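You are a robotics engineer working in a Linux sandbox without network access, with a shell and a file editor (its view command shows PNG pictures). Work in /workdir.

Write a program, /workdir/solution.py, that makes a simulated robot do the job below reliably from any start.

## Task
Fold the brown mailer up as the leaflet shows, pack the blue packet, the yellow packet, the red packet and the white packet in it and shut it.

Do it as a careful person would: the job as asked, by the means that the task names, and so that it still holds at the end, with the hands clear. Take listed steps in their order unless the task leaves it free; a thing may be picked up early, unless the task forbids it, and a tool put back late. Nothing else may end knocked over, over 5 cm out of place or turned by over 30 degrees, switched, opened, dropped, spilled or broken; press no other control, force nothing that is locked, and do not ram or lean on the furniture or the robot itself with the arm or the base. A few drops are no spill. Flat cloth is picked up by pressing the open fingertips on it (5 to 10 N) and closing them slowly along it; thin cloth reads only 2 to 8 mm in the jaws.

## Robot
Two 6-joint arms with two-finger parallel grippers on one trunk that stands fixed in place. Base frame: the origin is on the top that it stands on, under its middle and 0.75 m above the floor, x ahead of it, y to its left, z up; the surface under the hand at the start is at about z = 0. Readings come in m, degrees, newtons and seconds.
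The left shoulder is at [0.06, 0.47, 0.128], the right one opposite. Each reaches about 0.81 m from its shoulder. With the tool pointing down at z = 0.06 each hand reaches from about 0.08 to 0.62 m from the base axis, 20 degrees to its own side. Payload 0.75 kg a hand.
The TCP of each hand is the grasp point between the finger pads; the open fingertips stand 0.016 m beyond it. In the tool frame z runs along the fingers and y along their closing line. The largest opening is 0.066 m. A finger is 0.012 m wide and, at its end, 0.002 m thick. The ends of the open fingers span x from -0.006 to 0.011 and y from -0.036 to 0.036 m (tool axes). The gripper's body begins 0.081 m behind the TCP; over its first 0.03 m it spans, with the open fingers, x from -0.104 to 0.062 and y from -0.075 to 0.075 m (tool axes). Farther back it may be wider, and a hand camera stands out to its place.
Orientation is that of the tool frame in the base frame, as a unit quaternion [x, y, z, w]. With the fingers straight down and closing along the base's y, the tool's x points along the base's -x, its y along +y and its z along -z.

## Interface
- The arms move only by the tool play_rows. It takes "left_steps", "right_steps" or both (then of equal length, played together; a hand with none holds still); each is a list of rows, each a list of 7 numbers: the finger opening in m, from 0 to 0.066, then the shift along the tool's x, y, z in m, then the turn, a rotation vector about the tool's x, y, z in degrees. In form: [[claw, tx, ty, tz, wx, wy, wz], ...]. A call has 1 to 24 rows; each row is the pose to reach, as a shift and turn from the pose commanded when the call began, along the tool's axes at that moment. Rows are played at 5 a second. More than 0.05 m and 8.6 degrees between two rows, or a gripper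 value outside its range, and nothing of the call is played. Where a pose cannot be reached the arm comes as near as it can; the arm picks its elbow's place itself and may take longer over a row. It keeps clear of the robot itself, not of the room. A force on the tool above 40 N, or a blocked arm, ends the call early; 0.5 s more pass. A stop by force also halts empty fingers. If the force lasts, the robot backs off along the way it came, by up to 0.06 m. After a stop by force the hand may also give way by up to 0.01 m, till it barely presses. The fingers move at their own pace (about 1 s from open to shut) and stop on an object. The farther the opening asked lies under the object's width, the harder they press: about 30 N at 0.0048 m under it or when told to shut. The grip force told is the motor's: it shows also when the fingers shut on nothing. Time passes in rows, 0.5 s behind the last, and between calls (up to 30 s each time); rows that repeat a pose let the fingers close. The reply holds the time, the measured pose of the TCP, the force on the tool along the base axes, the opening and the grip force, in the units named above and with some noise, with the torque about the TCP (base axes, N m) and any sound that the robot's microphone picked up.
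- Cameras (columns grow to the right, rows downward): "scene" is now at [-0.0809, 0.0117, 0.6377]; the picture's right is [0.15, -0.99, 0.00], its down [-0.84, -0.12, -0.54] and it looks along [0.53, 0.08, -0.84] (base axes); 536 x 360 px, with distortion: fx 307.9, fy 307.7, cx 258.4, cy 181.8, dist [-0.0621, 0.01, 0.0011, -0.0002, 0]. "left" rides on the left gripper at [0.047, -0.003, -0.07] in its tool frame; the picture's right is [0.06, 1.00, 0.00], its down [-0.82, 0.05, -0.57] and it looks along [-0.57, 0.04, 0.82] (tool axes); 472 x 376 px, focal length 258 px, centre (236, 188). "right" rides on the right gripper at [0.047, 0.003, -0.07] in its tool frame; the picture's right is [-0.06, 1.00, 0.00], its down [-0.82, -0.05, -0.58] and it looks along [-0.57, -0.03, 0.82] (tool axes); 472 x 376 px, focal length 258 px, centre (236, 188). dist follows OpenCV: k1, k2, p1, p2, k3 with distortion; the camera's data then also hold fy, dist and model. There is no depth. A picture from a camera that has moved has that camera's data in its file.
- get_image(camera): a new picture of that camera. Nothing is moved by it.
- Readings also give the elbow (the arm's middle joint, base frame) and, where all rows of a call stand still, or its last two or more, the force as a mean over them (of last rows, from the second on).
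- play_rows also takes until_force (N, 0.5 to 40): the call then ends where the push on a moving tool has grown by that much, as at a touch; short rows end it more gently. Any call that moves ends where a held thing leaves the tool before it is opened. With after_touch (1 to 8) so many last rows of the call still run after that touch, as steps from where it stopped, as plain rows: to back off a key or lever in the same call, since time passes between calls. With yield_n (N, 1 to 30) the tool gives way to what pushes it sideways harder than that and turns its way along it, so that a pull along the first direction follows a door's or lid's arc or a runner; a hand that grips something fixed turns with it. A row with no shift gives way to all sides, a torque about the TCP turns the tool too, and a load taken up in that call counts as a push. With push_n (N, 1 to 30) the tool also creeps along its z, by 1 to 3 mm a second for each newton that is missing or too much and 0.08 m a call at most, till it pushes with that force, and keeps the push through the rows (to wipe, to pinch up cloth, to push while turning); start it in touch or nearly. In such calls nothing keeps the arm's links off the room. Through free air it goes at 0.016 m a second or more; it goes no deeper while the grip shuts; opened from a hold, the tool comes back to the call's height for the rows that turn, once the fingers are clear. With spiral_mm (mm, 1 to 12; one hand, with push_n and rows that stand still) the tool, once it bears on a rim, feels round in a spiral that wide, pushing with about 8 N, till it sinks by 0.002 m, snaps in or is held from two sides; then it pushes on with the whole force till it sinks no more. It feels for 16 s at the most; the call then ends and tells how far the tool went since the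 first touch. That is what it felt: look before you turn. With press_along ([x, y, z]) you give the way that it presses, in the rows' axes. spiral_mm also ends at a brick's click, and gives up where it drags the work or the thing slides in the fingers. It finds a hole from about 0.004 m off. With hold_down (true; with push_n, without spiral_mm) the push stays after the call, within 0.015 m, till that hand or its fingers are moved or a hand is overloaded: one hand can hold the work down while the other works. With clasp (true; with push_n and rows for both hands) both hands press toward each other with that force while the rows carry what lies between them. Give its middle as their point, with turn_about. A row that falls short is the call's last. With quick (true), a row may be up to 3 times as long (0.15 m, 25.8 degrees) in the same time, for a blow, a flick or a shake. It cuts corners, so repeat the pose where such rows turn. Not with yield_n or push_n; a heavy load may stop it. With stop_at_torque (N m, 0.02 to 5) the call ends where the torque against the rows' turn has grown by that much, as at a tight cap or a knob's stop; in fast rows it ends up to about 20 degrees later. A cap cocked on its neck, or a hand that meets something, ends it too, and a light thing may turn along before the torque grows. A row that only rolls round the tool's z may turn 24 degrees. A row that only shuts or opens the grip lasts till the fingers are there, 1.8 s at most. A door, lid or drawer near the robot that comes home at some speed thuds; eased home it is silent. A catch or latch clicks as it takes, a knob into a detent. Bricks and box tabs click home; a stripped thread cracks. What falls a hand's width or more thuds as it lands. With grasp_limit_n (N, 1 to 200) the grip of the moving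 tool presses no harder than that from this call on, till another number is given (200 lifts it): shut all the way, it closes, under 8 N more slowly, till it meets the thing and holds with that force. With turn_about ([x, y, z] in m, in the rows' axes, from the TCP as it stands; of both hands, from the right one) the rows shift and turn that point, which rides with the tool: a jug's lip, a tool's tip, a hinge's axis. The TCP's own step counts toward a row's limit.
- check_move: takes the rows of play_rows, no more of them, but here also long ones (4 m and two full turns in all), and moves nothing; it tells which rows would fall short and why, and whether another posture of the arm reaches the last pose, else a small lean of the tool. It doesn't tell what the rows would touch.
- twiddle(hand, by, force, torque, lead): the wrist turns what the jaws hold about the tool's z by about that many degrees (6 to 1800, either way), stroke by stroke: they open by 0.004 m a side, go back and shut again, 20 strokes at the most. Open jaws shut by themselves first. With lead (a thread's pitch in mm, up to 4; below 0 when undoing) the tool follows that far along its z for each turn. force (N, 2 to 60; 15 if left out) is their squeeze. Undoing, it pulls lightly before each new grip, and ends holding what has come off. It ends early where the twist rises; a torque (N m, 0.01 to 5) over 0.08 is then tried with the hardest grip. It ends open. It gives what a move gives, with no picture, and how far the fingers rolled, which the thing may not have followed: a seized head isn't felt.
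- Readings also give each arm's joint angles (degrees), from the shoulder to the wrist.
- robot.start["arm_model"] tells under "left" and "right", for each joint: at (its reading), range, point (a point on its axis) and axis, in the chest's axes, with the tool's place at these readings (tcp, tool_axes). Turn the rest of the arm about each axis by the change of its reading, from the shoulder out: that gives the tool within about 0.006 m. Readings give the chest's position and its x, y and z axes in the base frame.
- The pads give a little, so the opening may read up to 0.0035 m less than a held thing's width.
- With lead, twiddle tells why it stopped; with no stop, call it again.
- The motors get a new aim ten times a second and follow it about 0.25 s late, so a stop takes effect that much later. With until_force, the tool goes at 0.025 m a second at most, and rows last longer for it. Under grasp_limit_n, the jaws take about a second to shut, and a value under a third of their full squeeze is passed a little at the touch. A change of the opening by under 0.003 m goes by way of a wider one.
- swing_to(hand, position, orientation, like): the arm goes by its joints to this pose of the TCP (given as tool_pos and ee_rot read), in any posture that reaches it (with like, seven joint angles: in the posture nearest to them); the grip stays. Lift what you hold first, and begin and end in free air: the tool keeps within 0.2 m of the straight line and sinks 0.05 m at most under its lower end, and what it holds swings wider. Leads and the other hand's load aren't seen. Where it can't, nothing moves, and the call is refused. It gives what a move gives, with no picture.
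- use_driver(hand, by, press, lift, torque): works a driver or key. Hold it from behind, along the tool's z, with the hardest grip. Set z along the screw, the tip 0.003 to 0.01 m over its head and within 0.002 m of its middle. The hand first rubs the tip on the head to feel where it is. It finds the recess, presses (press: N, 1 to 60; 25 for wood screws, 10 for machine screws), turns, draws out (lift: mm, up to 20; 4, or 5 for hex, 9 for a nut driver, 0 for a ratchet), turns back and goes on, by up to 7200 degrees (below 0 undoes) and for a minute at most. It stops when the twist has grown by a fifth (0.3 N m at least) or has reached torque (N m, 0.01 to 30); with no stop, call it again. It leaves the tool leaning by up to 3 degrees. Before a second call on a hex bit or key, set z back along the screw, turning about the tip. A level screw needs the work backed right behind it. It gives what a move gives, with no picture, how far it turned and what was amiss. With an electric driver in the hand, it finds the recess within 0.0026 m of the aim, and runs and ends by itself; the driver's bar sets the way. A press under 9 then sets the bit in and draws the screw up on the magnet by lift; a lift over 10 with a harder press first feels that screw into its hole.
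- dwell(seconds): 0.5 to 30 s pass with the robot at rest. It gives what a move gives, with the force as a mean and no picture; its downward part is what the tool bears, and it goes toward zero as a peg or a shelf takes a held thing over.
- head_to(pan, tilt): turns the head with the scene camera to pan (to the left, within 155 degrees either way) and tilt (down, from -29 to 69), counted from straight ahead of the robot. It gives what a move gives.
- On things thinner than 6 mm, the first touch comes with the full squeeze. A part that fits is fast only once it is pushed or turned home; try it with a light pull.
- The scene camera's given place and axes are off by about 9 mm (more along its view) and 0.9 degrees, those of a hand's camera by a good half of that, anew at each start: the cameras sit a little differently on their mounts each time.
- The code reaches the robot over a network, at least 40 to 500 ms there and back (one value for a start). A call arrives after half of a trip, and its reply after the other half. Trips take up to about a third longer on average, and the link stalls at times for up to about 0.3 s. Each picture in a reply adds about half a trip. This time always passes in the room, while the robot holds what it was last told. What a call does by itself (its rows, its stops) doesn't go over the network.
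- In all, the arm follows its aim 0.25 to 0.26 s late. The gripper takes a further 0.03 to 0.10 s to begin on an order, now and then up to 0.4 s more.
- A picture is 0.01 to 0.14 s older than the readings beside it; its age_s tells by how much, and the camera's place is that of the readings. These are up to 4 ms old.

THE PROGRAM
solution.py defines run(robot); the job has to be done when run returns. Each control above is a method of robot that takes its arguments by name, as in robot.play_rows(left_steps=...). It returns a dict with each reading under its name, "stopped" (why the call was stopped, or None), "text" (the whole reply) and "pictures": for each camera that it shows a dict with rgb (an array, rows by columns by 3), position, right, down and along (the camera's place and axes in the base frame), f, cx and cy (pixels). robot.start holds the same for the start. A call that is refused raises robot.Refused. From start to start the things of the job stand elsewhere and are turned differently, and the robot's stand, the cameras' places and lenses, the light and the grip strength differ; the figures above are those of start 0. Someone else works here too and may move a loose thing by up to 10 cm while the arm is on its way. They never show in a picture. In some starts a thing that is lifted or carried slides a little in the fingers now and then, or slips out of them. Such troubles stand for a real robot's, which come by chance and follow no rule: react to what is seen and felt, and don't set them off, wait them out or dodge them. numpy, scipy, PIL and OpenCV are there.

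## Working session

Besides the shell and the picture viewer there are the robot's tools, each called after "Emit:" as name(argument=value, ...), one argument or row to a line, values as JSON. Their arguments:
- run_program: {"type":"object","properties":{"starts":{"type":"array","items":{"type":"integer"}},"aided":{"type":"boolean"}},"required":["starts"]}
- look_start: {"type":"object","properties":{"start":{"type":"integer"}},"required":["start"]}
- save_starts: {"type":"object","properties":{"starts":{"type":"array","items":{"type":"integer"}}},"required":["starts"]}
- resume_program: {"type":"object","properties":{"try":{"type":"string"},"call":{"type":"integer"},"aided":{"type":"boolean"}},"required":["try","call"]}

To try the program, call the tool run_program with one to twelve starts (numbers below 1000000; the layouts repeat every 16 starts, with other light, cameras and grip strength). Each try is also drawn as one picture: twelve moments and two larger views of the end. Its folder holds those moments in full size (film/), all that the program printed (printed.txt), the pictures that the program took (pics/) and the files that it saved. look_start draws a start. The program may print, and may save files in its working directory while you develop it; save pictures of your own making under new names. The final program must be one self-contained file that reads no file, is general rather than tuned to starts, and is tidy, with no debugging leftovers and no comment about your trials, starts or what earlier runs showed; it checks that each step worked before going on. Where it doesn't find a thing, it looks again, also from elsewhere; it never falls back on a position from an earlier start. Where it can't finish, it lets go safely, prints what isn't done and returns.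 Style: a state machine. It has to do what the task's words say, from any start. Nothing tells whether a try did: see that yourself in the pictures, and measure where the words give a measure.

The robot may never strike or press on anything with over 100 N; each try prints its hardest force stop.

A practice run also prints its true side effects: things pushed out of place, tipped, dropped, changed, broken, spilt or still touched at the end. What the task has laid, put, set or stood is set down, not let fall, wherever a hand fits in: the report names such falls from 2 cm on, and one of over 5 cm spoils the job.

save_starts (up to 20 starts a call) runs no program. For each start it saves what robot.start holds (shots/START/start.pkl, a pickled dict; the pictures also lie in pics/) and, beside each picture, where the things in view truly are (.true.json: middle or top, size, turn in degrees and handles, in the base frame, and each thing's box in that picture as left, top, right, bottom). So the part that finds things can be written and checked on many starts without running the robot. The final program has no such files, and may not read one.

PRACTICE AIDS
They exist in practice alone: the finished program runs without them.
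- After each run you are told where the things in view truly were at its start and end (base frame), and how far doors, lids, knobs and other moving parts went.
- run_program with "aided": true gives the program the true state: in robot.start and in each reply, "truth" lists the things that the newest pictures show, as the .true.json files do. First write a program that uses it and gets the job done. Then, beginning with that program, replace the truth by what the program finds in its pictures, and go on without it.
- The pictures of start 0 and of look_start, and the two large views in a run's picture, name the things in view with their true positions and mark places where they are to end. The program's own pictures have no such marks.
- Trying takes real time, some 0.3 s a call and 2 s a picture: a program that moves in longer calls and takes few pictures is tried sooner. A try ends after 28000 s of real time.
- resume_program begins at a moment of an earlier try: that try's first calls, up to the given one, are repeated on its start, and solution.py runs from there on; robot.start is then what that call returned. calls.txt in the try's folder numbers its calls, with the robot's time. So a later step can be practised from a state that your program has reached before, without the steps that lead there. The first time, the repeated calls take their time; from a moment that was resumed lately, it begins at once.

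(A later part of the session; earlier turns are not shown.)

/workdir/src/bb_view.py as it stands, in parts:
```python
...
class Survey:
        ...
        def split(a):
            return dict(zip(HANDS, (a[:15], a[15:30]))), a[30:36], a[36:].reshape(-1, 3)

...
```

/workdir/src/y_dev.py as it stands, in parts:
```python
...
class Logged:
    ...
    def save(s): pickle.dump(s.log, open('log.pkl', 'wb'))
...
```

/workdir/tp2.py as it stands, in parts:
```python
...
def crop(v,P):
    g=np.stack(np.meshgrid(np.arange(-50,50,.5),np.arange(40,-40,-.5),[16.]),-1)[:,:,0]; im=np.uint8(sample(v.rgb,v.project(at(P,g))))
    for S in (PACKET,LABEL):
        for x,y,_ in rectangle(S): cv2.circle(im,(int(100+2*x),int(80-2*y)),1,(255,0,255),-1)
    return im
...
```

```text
start 206: the program ran to its end; ended at 1327 s after 518 calls; force stops 0; side effects: none; picture: runs/094_start206/film.png
truly, at the start (base frame, m): brown mailer middle [0.135, 0.217, 0.002], turned -68.0 degrees; blue packet middle [0.526, 0.361, 0.008], turned -106.0 degrees; brown mailer inside top [0.138, 0.219, 0.003], turned -68.0 degrees; yellow packet middle [0.21, -0.091, 0.008], turned 56.0 degrees; red packet middle [0.335, -0.028, 0.008], turned 59.0 degrees; white packet middle [0.572, 0.233, 0.008], turned -93.0 degrees; brown mailer right inner wall middle [0.214, 0.024, 0.002], turned to 0.0 degrees (shut 90.0, open 0.0); brown mailer right wall top middle [0.201, 0.056, 0.002], turned to 0.0 degrees (shut 90.0, open 0.0); brown mailer right back ear middle [0.275, 0.129, 0.002], turned to 0.0 degrees (shut 90.0, open 0.0); brown mailer right outer wall middle [0.188, 0.088, 0.002], turned to 0.0 degrees (shut 90.0, open 0.0); brown mailer left lid wing middle [0.27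, 0.403, 0.002], turned to 0.0 degrees (shut 90.0, open 0.0); brown mailer lid middle [0.315, 0.291, 0.002], turned to -0.0 degrees (shut 90.0, open 0.0); brown mailer tuck flap middle [0.4, 0.327, 0.002], turned to -0.0 degrees (shut 90.0, open 0.0); brown mailer right lid wing middle [0.362, 0.18, 0.002], turned to 0.0 degrees (shut 90.0, open 0.0); brown mailer right front ear middle [0.096, 0.056, 0.002], turned to -0.0 degrees (shut 90.0, open 0.0); brown mailer left back ear middle [0.173, 0.379, 0.002], turned to 0.0 degrees (shut 90.0, open 0.0)
truly, at the end (base frame, m): white neck cover middle [0.275, -0.26, 0.007], turned -78.0 degrees; wide steel spring middle [0.2, -0.235, 0.01], turned -70.0 degrees; black grip pad middle [0.195, -0.305, 0.004], turned -105.0 degrees; large grey hook middle [0.301, -0.376, 0.005], turned -10.0 degrees; white hanger lever middle [0.094, -0.216, 0.004], turned -85.0 degrees; brown mailer right wall top middle [0.225, -0.028, 0.065], turned to 87.4 degrees (shut 90.0, open 0.0); blue hanger jaw middle [0.074, -0.293, 0.012], turned -96.0 degrees; brown mailer right outer wall middle [0.225, -0.031, 0.033], turned to 89.6 degrees (shut 90.0, open 0.0); brown mailer left wall top middle [0.237, 0.182, 0.064], turned to 92.6 degrees (shut 90.0, open 0.0); teal dryer arm middle [0.475, 0.548, 0.008], turned -173.0 degrees; brown mailer right inner wall middle [0.225, -0.024, 0.034], turned to 91.9 degrees (shut 90.0, open 0.0); brown mailer right lid wing middle [0.225, -0.02, 0.039], turned to 90.1 degrees (shut 90.0, open 0.0); brown mailer left outer wall middle [0.237, 0.185, 0.033], turned to 89.6 degrees (shut 90.0, open 0.0); brown mailer left inner wall middle [0.236, 0.178, 0.033], turned to 86.7 degrees (shut 90.0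, open 0.0); brown mailer left lid wing middle [0.236, 0.173, 0.039], turned to 91.9 degrees (shut 90.0, open 0.0); leaflet middle [0.525, -0.062, 0.133], turned -84.0 degrees
truly, parts that move: brown mailer right inner wall turns from 90 (shut) to 0 (open) degrees: 0 at the start, 0 to 110.4 on the way, 91.9 at the end; brown mailer right wall top turns from 90 (shut) to 0 (open) degrees: 0 at the start, 0 to 98.2 on the way, 87.4 at the end; brown mailer right back ear turns from 90 (shut) to 0 (open) degrees: 0 at the start, -31.7 to 165.3 on the way, 89.6 at the end; brown mailer right outer wall turns from 90 (shut) to 0 (open) degrees: 0 at the start, 0 to 90.4 on the way, 89.6 at the end; brown mailer left lid wing turns from 90 (shut) to 0 (open) degrees: 0 at the start, 0 to 172 on the way, 91.9 at the end; brown mailer lid turns from 90 (shut) to 0 (open) degrees: -0 at the start, -1.5 to 90.8 on the way, 90.8 at the end; brown mailer tuck flap turns from 90 (shut) to 0 (open) degrees: -0 at the start, -1.7 to 116 on the way, 88.7 at the end; brown mailer right lid wing turns from 90 (shut) to 0 (open) degrees: 0 at the start, 0 to 172 on the way, 90.1 at the end
The mailer is folded, packed and shut.

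start 207: the program ran to its end; ended at 1248 s after 510 calls; force stops 0; side effects: none; picture: runs/094_start207/film.png
truly, at the start (base frame, m): brown mailer middle [0.113, 0.271, 0.002], turned -114.0 degrees; blue packet middle [0.507, 0.444, 0.008], turned 68.0 degrees; brown mailer inside top [0.117, 0.269, 0.003], turned -114.0 degrees; yellow packet middle [0.285, -0.062, 0.008], turned 77.0 degrees; red packet middle [0.463, 0.311, 0.008], turned 150.0 degrees; white packet middle [0.357, 0.074, 0.011], turned -104.0 degrees; leaflet middle [0.494, -0.51, 0.133], turned -90.0 degrees; large grey hook middle [0.301, -0.326, 0.005], turned -10.0 degrees; brown mailer left back ear middle [0.257, 0.354, 0.002], turned to 0.0 degrees (shut 90.0, open 0.0); brown mailer left wall top middle [0.186, 0.43, 0.002], turned to 0.0 degrees (shut 90.0, open 0.0); brown mailer left inner wall middle [0.2, 0.462, 0.002], turned to 0.0 degrees (shut 90.0, open 0.0); brown mailer left outer wall middle [0.171, 0.399, 0.002], turned to 0.0 degrees (shut 90.0, open 0.0); brown mailer left lid wing middle [0.342, 0.3, 0.002], turned to 0.0 degrees (shut 90.0, open 0.0); white neck cover middle [0.275, -0.21, 0.007], turned -78.0 degrees; brown mailer back wall middle [0.203, 0.231, 0.002], turned to -0.0 degrees (shut 90.0, open 0.0); black grip pad middle [0.195, -0.255, 0.004], turned -105.0 degrees
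truly, at the end (base frame, m): white neck cover middle [0.275, -0.21, 0.007], turned -78.0 degrees; wide steel spring middle [0.2, -0.185, 0.01], turned -70.0 degrees; black grip pad middle [0.195, -0.255, 0.004], turned -105.0 degrees; large grey hook middle [0.301, -0.326, 0.005], turned -10.0 degrees; brown mailer right wall top middle [0.232, -0.022, 0.064], turned to 93.5 degrees (shut 90.0, open 0.0); blue hanger jaw middle [0.074, -0.243, 0.012], turned -96.0 degrees; white hanger lever middle [0.094, -0.166, 0.004], turned -85.0 degrees; brown mailer left wall top middle [0.242, 0.188, 0.065], turned to 88.9 degrees (shut 90.0, open 0.0); brown mailer right outer wall middle [0.232, -0.025, 0.033], turned to 89.6 degrees (shut 90.0, open 0.0); brown mailer right inner wall middle [0.232, -0.018, 0.033], turned to 85.8 degrees (shut 90.0, open 0.0); brown mailer left outer wall middle [0.242, 0.191, 0.033], turned to 89.6 degrees (shut 90.0, open 0.0); brown mailer left inner wall middle [0.242, 0.184, 0.034], turned to 90.4 degrees (shut 90.0, open 0.0); brown mailer left lid wing middle [0.241, 0.18, 0.039], turned to 89.1 degrees (shut 90.0, open 0.0); teal dryer arm middle [0.475, 0.598, 0.008], turned -173.0 degrees; grey end stop middle [0.02, -0.34, 0.007], turned -100.0 degrees; leaflet middle [0.525, -0.052, 0.133], turned -92.0 degrees
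truly, parts that move: brown mailer left back ear turns from 90 (shut) to 0 (open) degrees: 0 at the start, -1.1 to 169.4 on the way, 89.6 at the end; brown mailer left wall top turns from 90 (shut) to 0 (open) degrees: 0 at the start, 0 to 96.6 on the way, 88.9 at the end; brown mailer left inner wall turns from 90 (shut) to 0 (open) degrees: 0 at the start, 0 to 109.8 on the way, 90.4 at the end; brown mailer left outer wall turns from 90 (shut) to 0 (open) degrees: 0 at the start, 0 to 90.4 on the way, 89.6 at the end; brown mailer left lid wing turns from 90 (shut) to 0 (open) degrees: 0 at the start, 0 to 172 on the way, 89.1 at the end; brown mailer back wall turns from 90 (shut) to 0 (open) degrees: -0 at the start, -0.6 to 140.7 on the way, 91.2 at the end; brown mailer lid turns from 90 (shut) to 0 (open) degrees: -0 at the start, -3.2 to 90.8 on the way, 90.8 at the end; brown mailer tuck flap turns from 90 (shut) to 0 (open) degrees: -0 at the start, -1.7 to 117.7 on the way, 88.7 at the end
The mailer is folded, packed and shut.

start 208: the program ran to its end; ended at 1357 s after 540 calls; force stops 0; side effects: none; picture: runs/094_start208/film.png
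truly, at the start (base frame, m): brown mailer middle [0.142, 0.218, 0.002], turned -96.0 degrees; blue packet middle [0.536, 0.188, 0.008], turned -158.0 degrees; brown mailer inside top [0.146, 0.217, 0.003], turned -96.0 degrees; yellow packet middle [0.277, -0.032, 0.008], turned -87.0 degrees; red packet middle [0.482, 0.345, 0.008], turned 49.0 degrees; white packet middle [0.112, -0.126, 0.008], turned -33.0 degrees; brown mailer right lid wing middle [0.325, 0.078, 0.002], turned to 0.0 degrees (shut 90.0, open 0.0); brown mailer right back ear middle [0.225, 0.074, 0.002], turned to 0.0 degrees (shut 90.0, open 0.0); brown mailer left lid wing middle [0.348, 0.318, 0.002], turned to 0.0 degrees (shut 90.0, open 0.0); brown mailer left back ear middle [0.251, 0.342, 0.002], turned to 0.0 degrees (shut 90.0, open 0.0); leaflet middle [0.493, -0.117, 0.133], turned -88.0 degrees; brown mailer right inner wall middle [0.121, 0.009, 0.002], turned to 0.0 degrees (shut 90.0, open 0.0); brown mailer right wall top middle [0.124, 0.044, 0.002], turned to 0.0 degrees (shut 90.0, open 0.0); brown mailer right outer wall middle [0.128, 0.078, 0.002], turned to 0.0 degrees (shut 90.0, open 0.0); brown mailer lid middle [0.335, 0.199, 0.002], turned to -0.0 degrees (shut 90.0, open 0.0); brown mailer back wall middle [0.239, 0.208, 0.002], turned to -0.0 degrees (shut 90.0, open 0.0)
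truly, at the end (base frame, m): white neck cover middle [0.275, -0.26, 0.007], turned -78.0 degrees; wide steel spring middle [0.2, -0.235, 0.01], turned -70.0 degrees; black grip pad middle [0.195, -0.305, 0.004], turned -105.0 degrees; large grey hook middle [0.301, -0.376, 0.005], turned -10.0 degrees; brown mailer right wall top middle [0.22, -0.018, 0.064], turned to 92.8 degrees (shut 90.0, open 0.0); white hanger lever middle [0.094, -0.216, 0.004], turned -85.0 degrees; leaflet middle [0.493, -0.117, 0.133], turned -88.0 degrees; blue hanger jaw middle [0.074, -0.293, 0.012], turned -96.0 degrees; brown mailer right outer wall middle [0.22, -0.022, 0.033], turned to 89.6 degrees (shut 90.0, open 0.0); brown mailer left wall top middle [0.225, 0.192, 0.064], turned to 91.5 degrees (shut 90.0, open 0.0); brown mailer right inner wall middle [0.22, -0.014, 0.033], turned to 86.5 degrees (shut 90.0, open 0.0); teal dryer arm middle [0.475, 0.548, 0.008], turned -173.0 degrees; brown mailer right lid wing middle [0.22, -0.009, 0.039], turned to 92.6 degrees (shut 90.0, open 0.0); brown mailer left outer wall middle [0.225, 0.195, 0.033], turned to 89.6 degrees (shut 90.0, open 0.0); brown mailer left inner wall middle [0.224, 0.188, 0.033], turned to 87.8 degrees (shut 90.0, open 0.0); brown mailer left lid wing middle [0.224, 0.183, 0.039], turned to 91.4 degrees (shut 90.0, open 0.0)
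truly, parts that move: brown mailer right lid wing turns from 90 (shut) to 0 (open) degrees: 0 at the start, 0 to 172 on the way, 92.6 at the end; brown mailer right back ear turns from 90 (shut) to 0 (open) degrees: 0 at the start, -33.7 to 166.3 on the way, 89.6 at the end; brown mailer left lid wing turns from 90 (shut) to 0 (open) degrees: 0 at the start, 0 to 172 on the way, 91.4 at the end; brown mailer left back ear turns from 90 (shut) to 0 (open) degrees: 0 at the start, 0 to 168.3 on the way, 89.6 at the end; brown mailer right inner wall turns from 90 (shut) to 0 (open) degrees: 0 at the start, 0 to 109.7 on the way, 86.5 at the end; brown mailer right wall top turns from 90 (shut) to 0 (open) degrees: 0 at the start, 0 to 97.8 on the way, 92.8 at the end; brown mailer right outer wall turns from 90 (shut) to 0 (open) degrees: 0 at the start, 0 to 90.4 on the way, 89.6 at the end; brown mailer lid turns from 90 (shut) to 0 (open) degrees: -0 at the start, -2.3 to 90.8 on the way, 90.8 at the end
The mailer is folded, packed and shut.

start 209: the program ran to its end; ended at 1411 s after 527 calls; force stops 0; side effects: none; picture: runs/094_start209/film.png
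truly, at the start (base frame, m): brown mailer middle [0.09, 0.264, 0.002], turned -62.0 degrees; blue packet middle [0.486, 0.331, 0.008], turned 32.0 degrees; brown mailer inside top [0.094, 0.266, 0.003], turned -62.0 degrees; yellow packet middle [0.302, 0.033, 0.008], turned -4.0 degrees; red packet middle [0.581, 0.421, 0.008], turned 153.0 degrees; white packet middle [0.13, -0.053, 0.008], turned 176.0 degrees; leaflet middle [0.494, -0.56, 0.133], turned -90.0 degrees; large grey hook middle [0.301, -0.376, 0.005], turned -10.0 degrees; brown mailer tuck flap middle [0.344, 0.399, 0.002], turned to -0.0 degrees (shut 90.0, open 0.0); brown mailer lid middle [0.262, 0.355, 0.002], turned to -0.0 degrees (shut 90.0, open 0.0); brown mailer right lid wing middle [0.32, 0.249, 0.002], turned to 0.0 degrees (shut 90.0, open 0.0); brown mailer left lid wing middle [0.207, 0.462, 0.002], turned to 0.0 degrees (shut 90.0, open 0.0); brown mailer back wall middle [0.177, 0.31, 0.002], turned to -0.0 degrees (shut 90.0, open 0.0); white neck cover middle [0.275, -0.26, 0.007], turned -78.0 degrees; brown mailer right back ear middle [0.239, 0.19, 0.002], turned to 0.0 degrees (shut 90.0, open 0.0); black grip pad middle [0.195, -0.305, 0.004], turned -105.0 degrees
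truly, at the end (base frame, m): white neck cover middle [0.275, -0.26, 0.007], turned -78.0 degrees; wide steel spring middle [0.2, -0.235, 0.01], turned -70.0 degrees; black grip pad middle [0.195, -0.305, 0.004], turned -105.0 degrees; large grey hook middle [0.301, -0.376, 0.005], turned -10.0 degrees; brown mailer right wall top middle [0.236, -0.021, 0.065], turned to 90.8 degrees (shut 90.0, open 0.0); white hanger lever middle [0.094, -0.216, 0.004], turned -85.0 degrees; brown mailer left wall top middle [0.237, 0.189, 0.064], turned to 91.2 degrees (shut 90.0, open 0.0); blue hanger jaw middle [0.074, -0.293, 0.012], turned -96.0 degrees; brown mailer right outer wall middle [0.236, -0.025, 0.033], turned to 89.6 degrees (shut 90.0, open 0.0); brown mailer right inner wall middle [0.236, -0.018, 0.033], turned to 88.5 degrees (shut 90.0, open 0.0); teal dryer arm middle [0.475, 0.548, 0.008], turned -173.0 degrees; brown mailer right front ear middle [0.197, -0.021, 0.034], turned to 89.5 degrees (shut 90.0, open 0.0); brown mailer left outer wall middle [0.238, 0.192, 0.033], turned to 89.6 degrees (shut 90.0, open 0.0); brown mailer left inner wall middle [0.237, 0.185, 0.033], turned to 88.1 degrees (shut 90.0, open 0.0); brown mailer left lid wing middle [0.237, 0.18, 0.039], turned to 91.7 degrees (shut 90.0, open 0.0); leaflet middle [0.523, -0.065, 0.133], turned -96.0 degrees
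truly, parts that move: brown mailer tuck flap turns from 90 (shut) to 0 (open) degrees: -0 at the start, -1.8 to 116.1 on the way, 88.7 at the end; brown mailer lid turns from 90 (shut) to 0 (open) degrees: -0 at the start, -2 to 90.8 on the way, 90.8 at the end; brown mailer right lid wing turns from 90 (shut) to 0 (open) degrees: 0 at the start, 0 to 172 on the way, 90.9 at the end; brown mailer left lid wing turns from 90 (shut) to 0 (open) degrees: 0 at the start, 0 to 172 on the way, 91.7 at the end; brown mailer back wall turns from 90 (shut) to 0 (open) degrees: -0 at the start, -0.6 to 139.9 on the way, 91.2 at the end; brown mailer right back ear turns from 90 (shut) to 0 (open) degrees: 0 at the start, -30.7 to 167.2 on the way, 89.6 at the end; brown mailer right outer wall turns from 90 (shut) to 0 (open) degrees: 0 at the start, 0 to 90.4 on the way, 89.6 at the end; brown mailer right wall top turns from 90 (shut) to 0 (open) degrees: 0 at the start, 0 to 98.1 on the way, 90.8 at the end
The mailer is folded, packed and shut.

start 210: the program ran to its end; ended at 1299 s after 527 calls; force stops 1, the hardest at 40 N; side effects: none; picture: runs/094_start210/film.png
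truly, at the start (base frame, m): brown mailer middle [0.096, 0.29, 0.002], turned -88.0 degrees; blue packet middle [0.376, 0.109, 0.008], turned 13.0 degrees; brown mailer inside top [0.1, 0.29, 0.003], turned -88.0 degrees; yellow packet middle [0.233, 0.055, 0.008], turned -90.0 degrees; red packet middle [0.502, 0.428, 0.008], turned 22.0 degrees; white packet middle [0.304, -0.028, 0.008], turned -69.0 degrees; leaflet middle [0.494, -0.56, 0.133], turned -90.0 degrees; large grey hook middle [0.301, -0.376, 0.005], turned -10.0 degrees; white neck cover middle [0.275, -0.26, 0.007], turned -78.0 degrees; brown mailer left lid wing middle [0.288, 0.417, 0.002], turned to 0.0 degrees (shut 90.0, open 0.0); brown mailer tuck flap middle [0.383, 0.299, 0.002], turned to -0.0 degrees (shut 90.0, open 0.0); brown mailer lid middle [0.29, 0.296, 0.002], turned to -0.0 degrees (shut 90.0, open 0.0); black grip pad middle [0.195, -0.305, 0.004], turned -105.0 degrees; white hanger frame middle [0.157, -0.56, 0.01], turned -90.0 degrees; brown mailer left back ear middle [0.188, 0.428, 0.002], turned to 0.0 degrees (shut 90.0, open 0.0); brown mailer back wall middle [0.194, 0.293, 0.002], turned to -0.0 degrees (shut 90.0, open 0.0)
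truly, at the end (base frame, m): white neck cover middle [0.275, -0.26, 0.007], turned -78.0 degrees; wide steel spring middle [0.2, -0.235, 0.01], turned -70.0 degrees; black grip pad middle [0.195, -0.305, 0.004], turned -105.0 degrees; large grey hook middle [0.301, -0.376, 0.005], turned -10.0 degrees; white hanger lever middle [0.094, -0.216, 0.004], turned -85.0 degrees; brown mailer right wall top middle [0.222, -0.018, 0.064], turned to 92.8 degrees (shut 90.0, open 0.0); blue hanger jaw middle [0.074, -0.293, 0.012], turned -96.0 degrees; brown mailer left wall top middle [0.238, 0.192, 0.065], turned to 90.4 degrees (shut 90.0, open 0.0); brown mailer right outer wall middle [0.222, -0.022, 0.033], turned to 89.6 degrees (shut 90.0, open 0.0); brown mailer right inner wall middle [0.223, -0.014, 0.033], turned to 86.5 degrees (shut 90.0, open 0.0); teal dryer arm middle [0.475, 0.548, 0.008], turned -173.0 degrees; brown mailer left outer wall middle [0.238, 0.195, 0.033], turned to 89.6 degrees (shut 90.0, open 0.0); brown mailer left inner wall middle [0.238, 0.188, 0.033], turned to 88.9 degrees (shut 90.0, open 0.0); brown mailer left lid wing middle [0.237, 0.184, 0.039], turned to 89.5 degrees (shut 90.0, open 0.0); leaflet middle [0.544, -0.112, 0.133], turned -91.0 degrees; brown mailer lid middle [0.231, 0.087, 0.062], turned to 90.8 degrees (shut 90.0, open 0.0)
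truly, parts that move: brown mailer left lid wing turns from 90 (shut) to 0 (open) degrees: 0 at the start, 0 to 172 on the way, 89.5 at the end; brown mailer tuck flap turns from 90 (shut) to 0 (open) degrees: -0 at the start, -1.7 to 117.6 on the way, 88.7 at the end; brown mailer lid turns from 90 (shut) to 0 (open) degrees: -0 at the start, -2.6 to 90.8 on the way, 90.8 at the end; brown mailer left back ear turns from 90 (shut) to 0 (open) degrees: 0 at the start, 0 to 170.7 on the way, 89.6 at the end; brown mailer back wall turns from 90 (shut) to 0 (open) degrees: -0 at the start, -0.6 to 140.7 on the way, 91.2 at the end; brown mailer left outer wall turns from 90 (shut) to 0 (open) degrees: 0 at the start, 0 to 90.4 on the way, 89.6 at the end; brown mailer right lid wing turns from 90 (shut) to 0 (open) degrees: 0 at the start, 0 to 172 on the way, 90.2 at the end; brown mailer right back ear turns from 90 (shut) to 0 (open) degrees: 0 at the start, -33.1 to 164.3 on the way, 89.6 at the end
spread blank: stopped in row 5 (left hand): the force on the tool passed its limit at 40 N (the readings are from after the stop); the commanded pose is now the measured one
The mailer is folded, packed and shut.

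start 211: the program ran to its end; ended at 1487 s after 527 calls; force stops 0; side effects: none; picture: runs/094_start211/film.png
truly, at the start (base frame, m): brown mailer middle [0.18, 0.286, 0.002], turned -74.0 degrees; blue packet middle [0.576, 0.231, 0.008], turned 8.0 degrees; brown mailer inside top [0.184, 0.287, 0.003], turned -74.0 degrees; yellow packet middle [0.363, 0.071, 0.008], turned 23.0 degrees; red packet middle [0.555, 0.342, 0.008], turned -81.0 degrees; white packet middle [0.375, -0.059, 0.008], turned -82.0 degrees; leaflet middle [0.494, -0.56, 0.133], turned -90.0 degrees; large grey hook middle [0.301, -0.376, 0.005], turned -10.0 degrees; brown mailer left lid wing middle [0.337, 0.454, 0.002], turned to 0.0 degrees (shut 90.0, open 0.0); brown mailer lid middle [0.368, 0.338, 0.002], turned to -0.0 degrees (shut 90.0, open 0.0); brown mailer left back ear middle [0.237, 0.442, 0.002], turned to 0.0 degrees (shut 90.0, open 0.0); white neck cover middle [0.275, -0.26, 0.007], turned -78.0 degrees; brown mailer back wall middle [0.275, 0.312, 0.002], turned to -0.0 degrees (shut 90.0, open 0.0); brown mailer tuck flap middle [0.457, 0.363, 0.002], turned to -0.0 degrees (shut 90.0, open 0.0); black grip pad middle [0.195, -0.305, 0.004], turned -105.0 degrees; white hanger frame middle [0.157, -0.56, 0.01], turned -90.0 degrees
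truly, at the end (base frame, m): white neck cover middle [0.275, -0.26, 0.007], turned -78.0 degrees; wide steel spring middle [0.2, -0.235, 0.01], turned -70.0 degrees; black grip pad middle [0.195, -0.305, 0.004], turned -105.0 degrees; large grey hook middle [0.301, -0.376, 0.005], turned -10.0 degrees; brown mailer right wall top middle [0.237, -0.017, 0.064], turned to 94.0 degrees (shut 90.0, open 0.0); white hanger lever middle [0.094, -0.216, 0.004], turned -85.0 degrees; brown mailer left wall top middle [0.245, 0.193, 0.065], turned to 89.8 degrees (shut 90.0, open 0.0); blue hanger jaw middle [0.074, -0.293, 0.012], turned -96.0 degrees; brown mailer right outer wall middle [0.237, -0.02, 0.033], turned to 89.6 degrees (shut 90.0, open 0.0); teal dryer arm middle [0.475, 0.548, 0.008], turned -173.0 degrees; brown mailer right inner wall middle [0.238, -0.013, 0.033], turned to 85.3 degrees (shut 90.0, open 0.0); brown mailer right lid wing middle [0.237, -0.008, 0.039], turned to 91.4 degrees (shut 90.0, open 0.0); brown mailer left outer wall middle [0.245, 0.197, 0.033], turned to 89.6 degrees (shut 90.0, open 0.0); brown mailer left inner wall middle [0.245, 0.19, 0.034], turned to 89.5 degrees (shut 90.0, open 0.0); brown mailer left lid wing middle [0.244, 0.185, 0.039], turned to 91.2 degrees (shut 90.0, open 0.0); leaflet middle [0.521, -0.064, 0.133], turned -92.0 degrees
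truly, parts that move: brown mailer left lid wing turns from 90 (shut) to 0 (open) degrees: 0 at the start, 0 to 172 on the way, 91.2 at the end; brown mailer lid turns from 90 (shut) to 0 (open) degrees: -0 at the start, -2.6 to 90.8 on the way, 90.8 at the end; brown mailer left back ear turns from 90 (shut) to 0 (open) degrees: 0 at the start, -1.2 to 169.6 on the way, 89.6 at the end; brown mailer back wall turns from 90 (shut) to 0 (open) degrees: -0 at the start, -0.1 to 140.2 on the way, 91.2 at the end; brown mailer tuck flap turns from 90 (shut) to 0 (open) degrees: -0 at the start, -2.2 to 117.8 on the way, 88.7 at the end; brown mailer left outer wall turns from 90 (shut) to 0 (open) degrees: 0 at the start, 0 to 90.4 on the way, 89.6 at the end; brown mailer left inner wall turns from 90 (shut) to 0 (open) degrees: 0 at the start, 0 to 109.1 on the way, 89.5 at the end; brown mailer right back ear turns from 90 (shut) to 0 (open) degrees: 0 at the start, -32.5 to 166.9 on the way, 89.6 at the end
The mailer is folded, packed and shut.
```

```bash
cd /workdir; cp solution.py solution_094.py; ls runs/094_start200 runs/094_start200/film; ls runs/094_start200/pics | tail -30
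```

```text
runs/094_start200:
calls.txt
film
film.png
pics
printed.txt
solution.py

runs/094_start200/film:
00_0s.png
01_199s.png
02_447s.png
03_691s.png
04_891s.png
05_1007s.png
06_1148s.png
07_1250s.png
08_1308s.png
09_1367s.png
10_1437s.png
11_1525s.png
508_left.json
508_left.png
521_scene.json
521_scene.png
522_scene.json
522_scene.png
523_scene.json
523_scene.png
526_scene.json
526_scene.png
537_scene.json
537_scene.png
538_scene.json
538_scene.png
541_scene.json
541_scene.png
553_scene.json
553_scene.png
563_scene.json
563_scene.png
566_scene.json
566_scene.png
577_scene.json
577_scene.png
578_scene.json
578_scene.png
582_scene.json
582_scene.png
600_left.json
600_left.png
```

View /workdir/runs/094_start200/film.png

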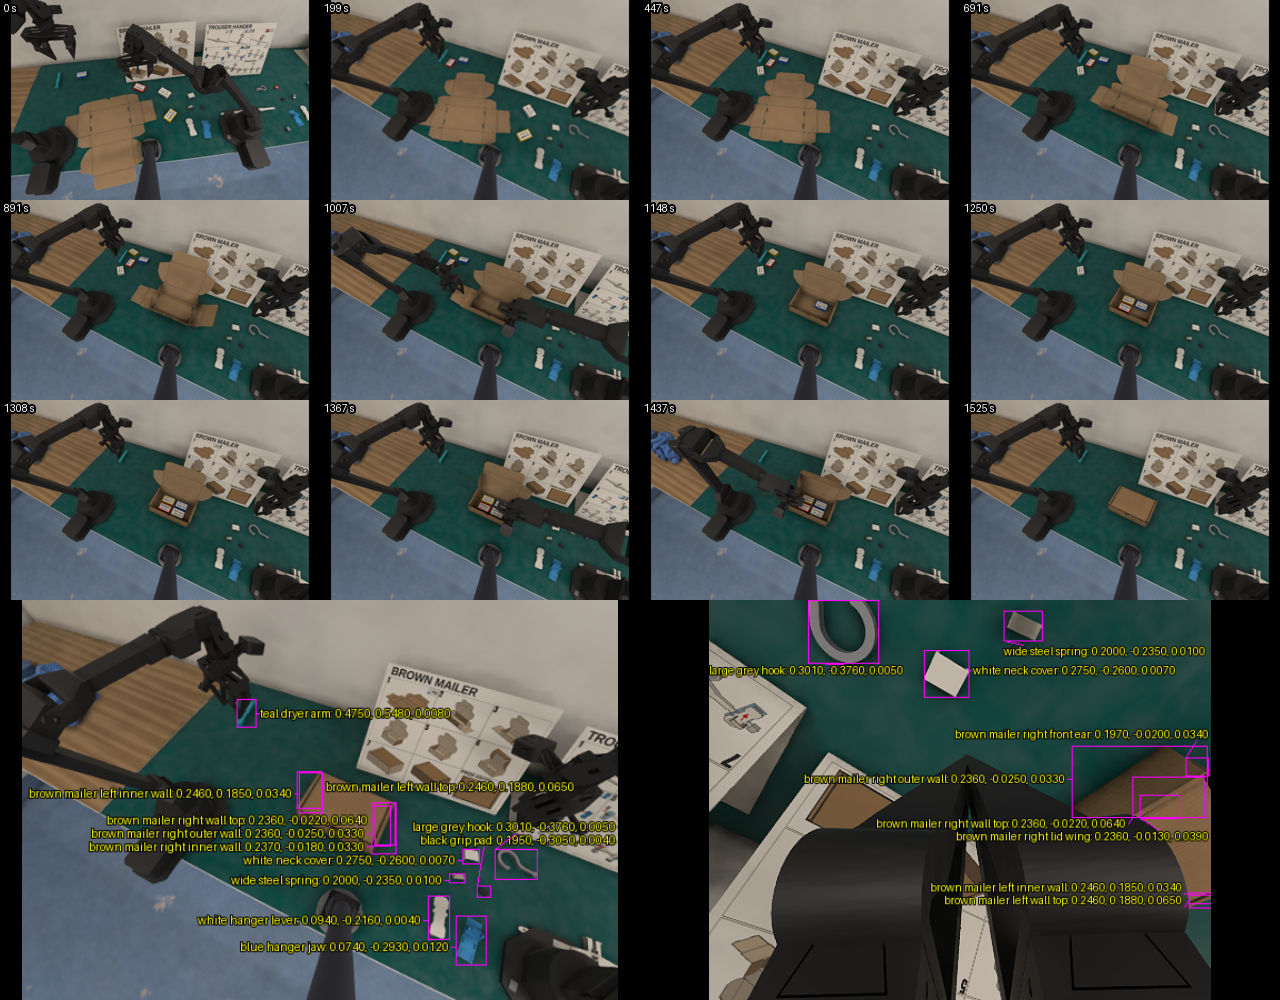

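```bash
cd /workdir; cat > ends.py <<'E'
import sys,glob,os
from PIL import Image,ImageDraw
runs=sorted(glob.glob(f'runs/{sys.argv[1]}_start*'))
W=260;H=200
im=Image.new('RGB',(W*6,H*((len(runs)+1)//2)))
for i,r in enumerate(runs):
    sc=sorted(glob.glob(r+'/pics/*_scene.png')); lf=sorted(glob.glob(r+'/pics/*_left.png')); fl=sorted(glob.glob(r+'/film/*.png'))
    a=Image.open(sc[-1]).crop((190,60,430,245)).resize((W,H),Image.LANCZOS)
    b=Image.open(lf[-1]).resize((W,H),Image.LANCZOS)
    c=Image.open(fl[-1]); w,h=c.size; c=c.crop((int(w*.3),int(h*.25),int(w*.8),int(h*.8))).resize((W,H),Image.LANCZOS)
    for k,p in enumerate((a,b,c)): im.paste(p,(W*(3*(i%2)+k),H*(i//2)))
    ImageDraw.Draw(im).text((W*3*(i%2)+3,H*(i//2)+3),r.split('_')[-1],fill='yellow')
im.save('v/ends.png')
E
python3 ends.py 094; for r in runs/094_start*; do echo $r $(grep -c -i click $r/calls.txt); done; head -5 runs/094_start200/calls.txt
```

```text
runs/094_start200 0
runs/094_start201 0
runs/094_start202 0
runs/094_start203 0
runs/094_start204 0
runs/094_start205 0
runs/094_start206 0
runs/094_start207 0
runs/094_start208 0
runs/094_start209 0
runs/094_start210 0
runs/094_start211 0
1 1.6 s swing_to
2 4.4 s swing_to
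3 6.1 s head_to
4 6.4 s get_image
5 8.3 s head_to
```

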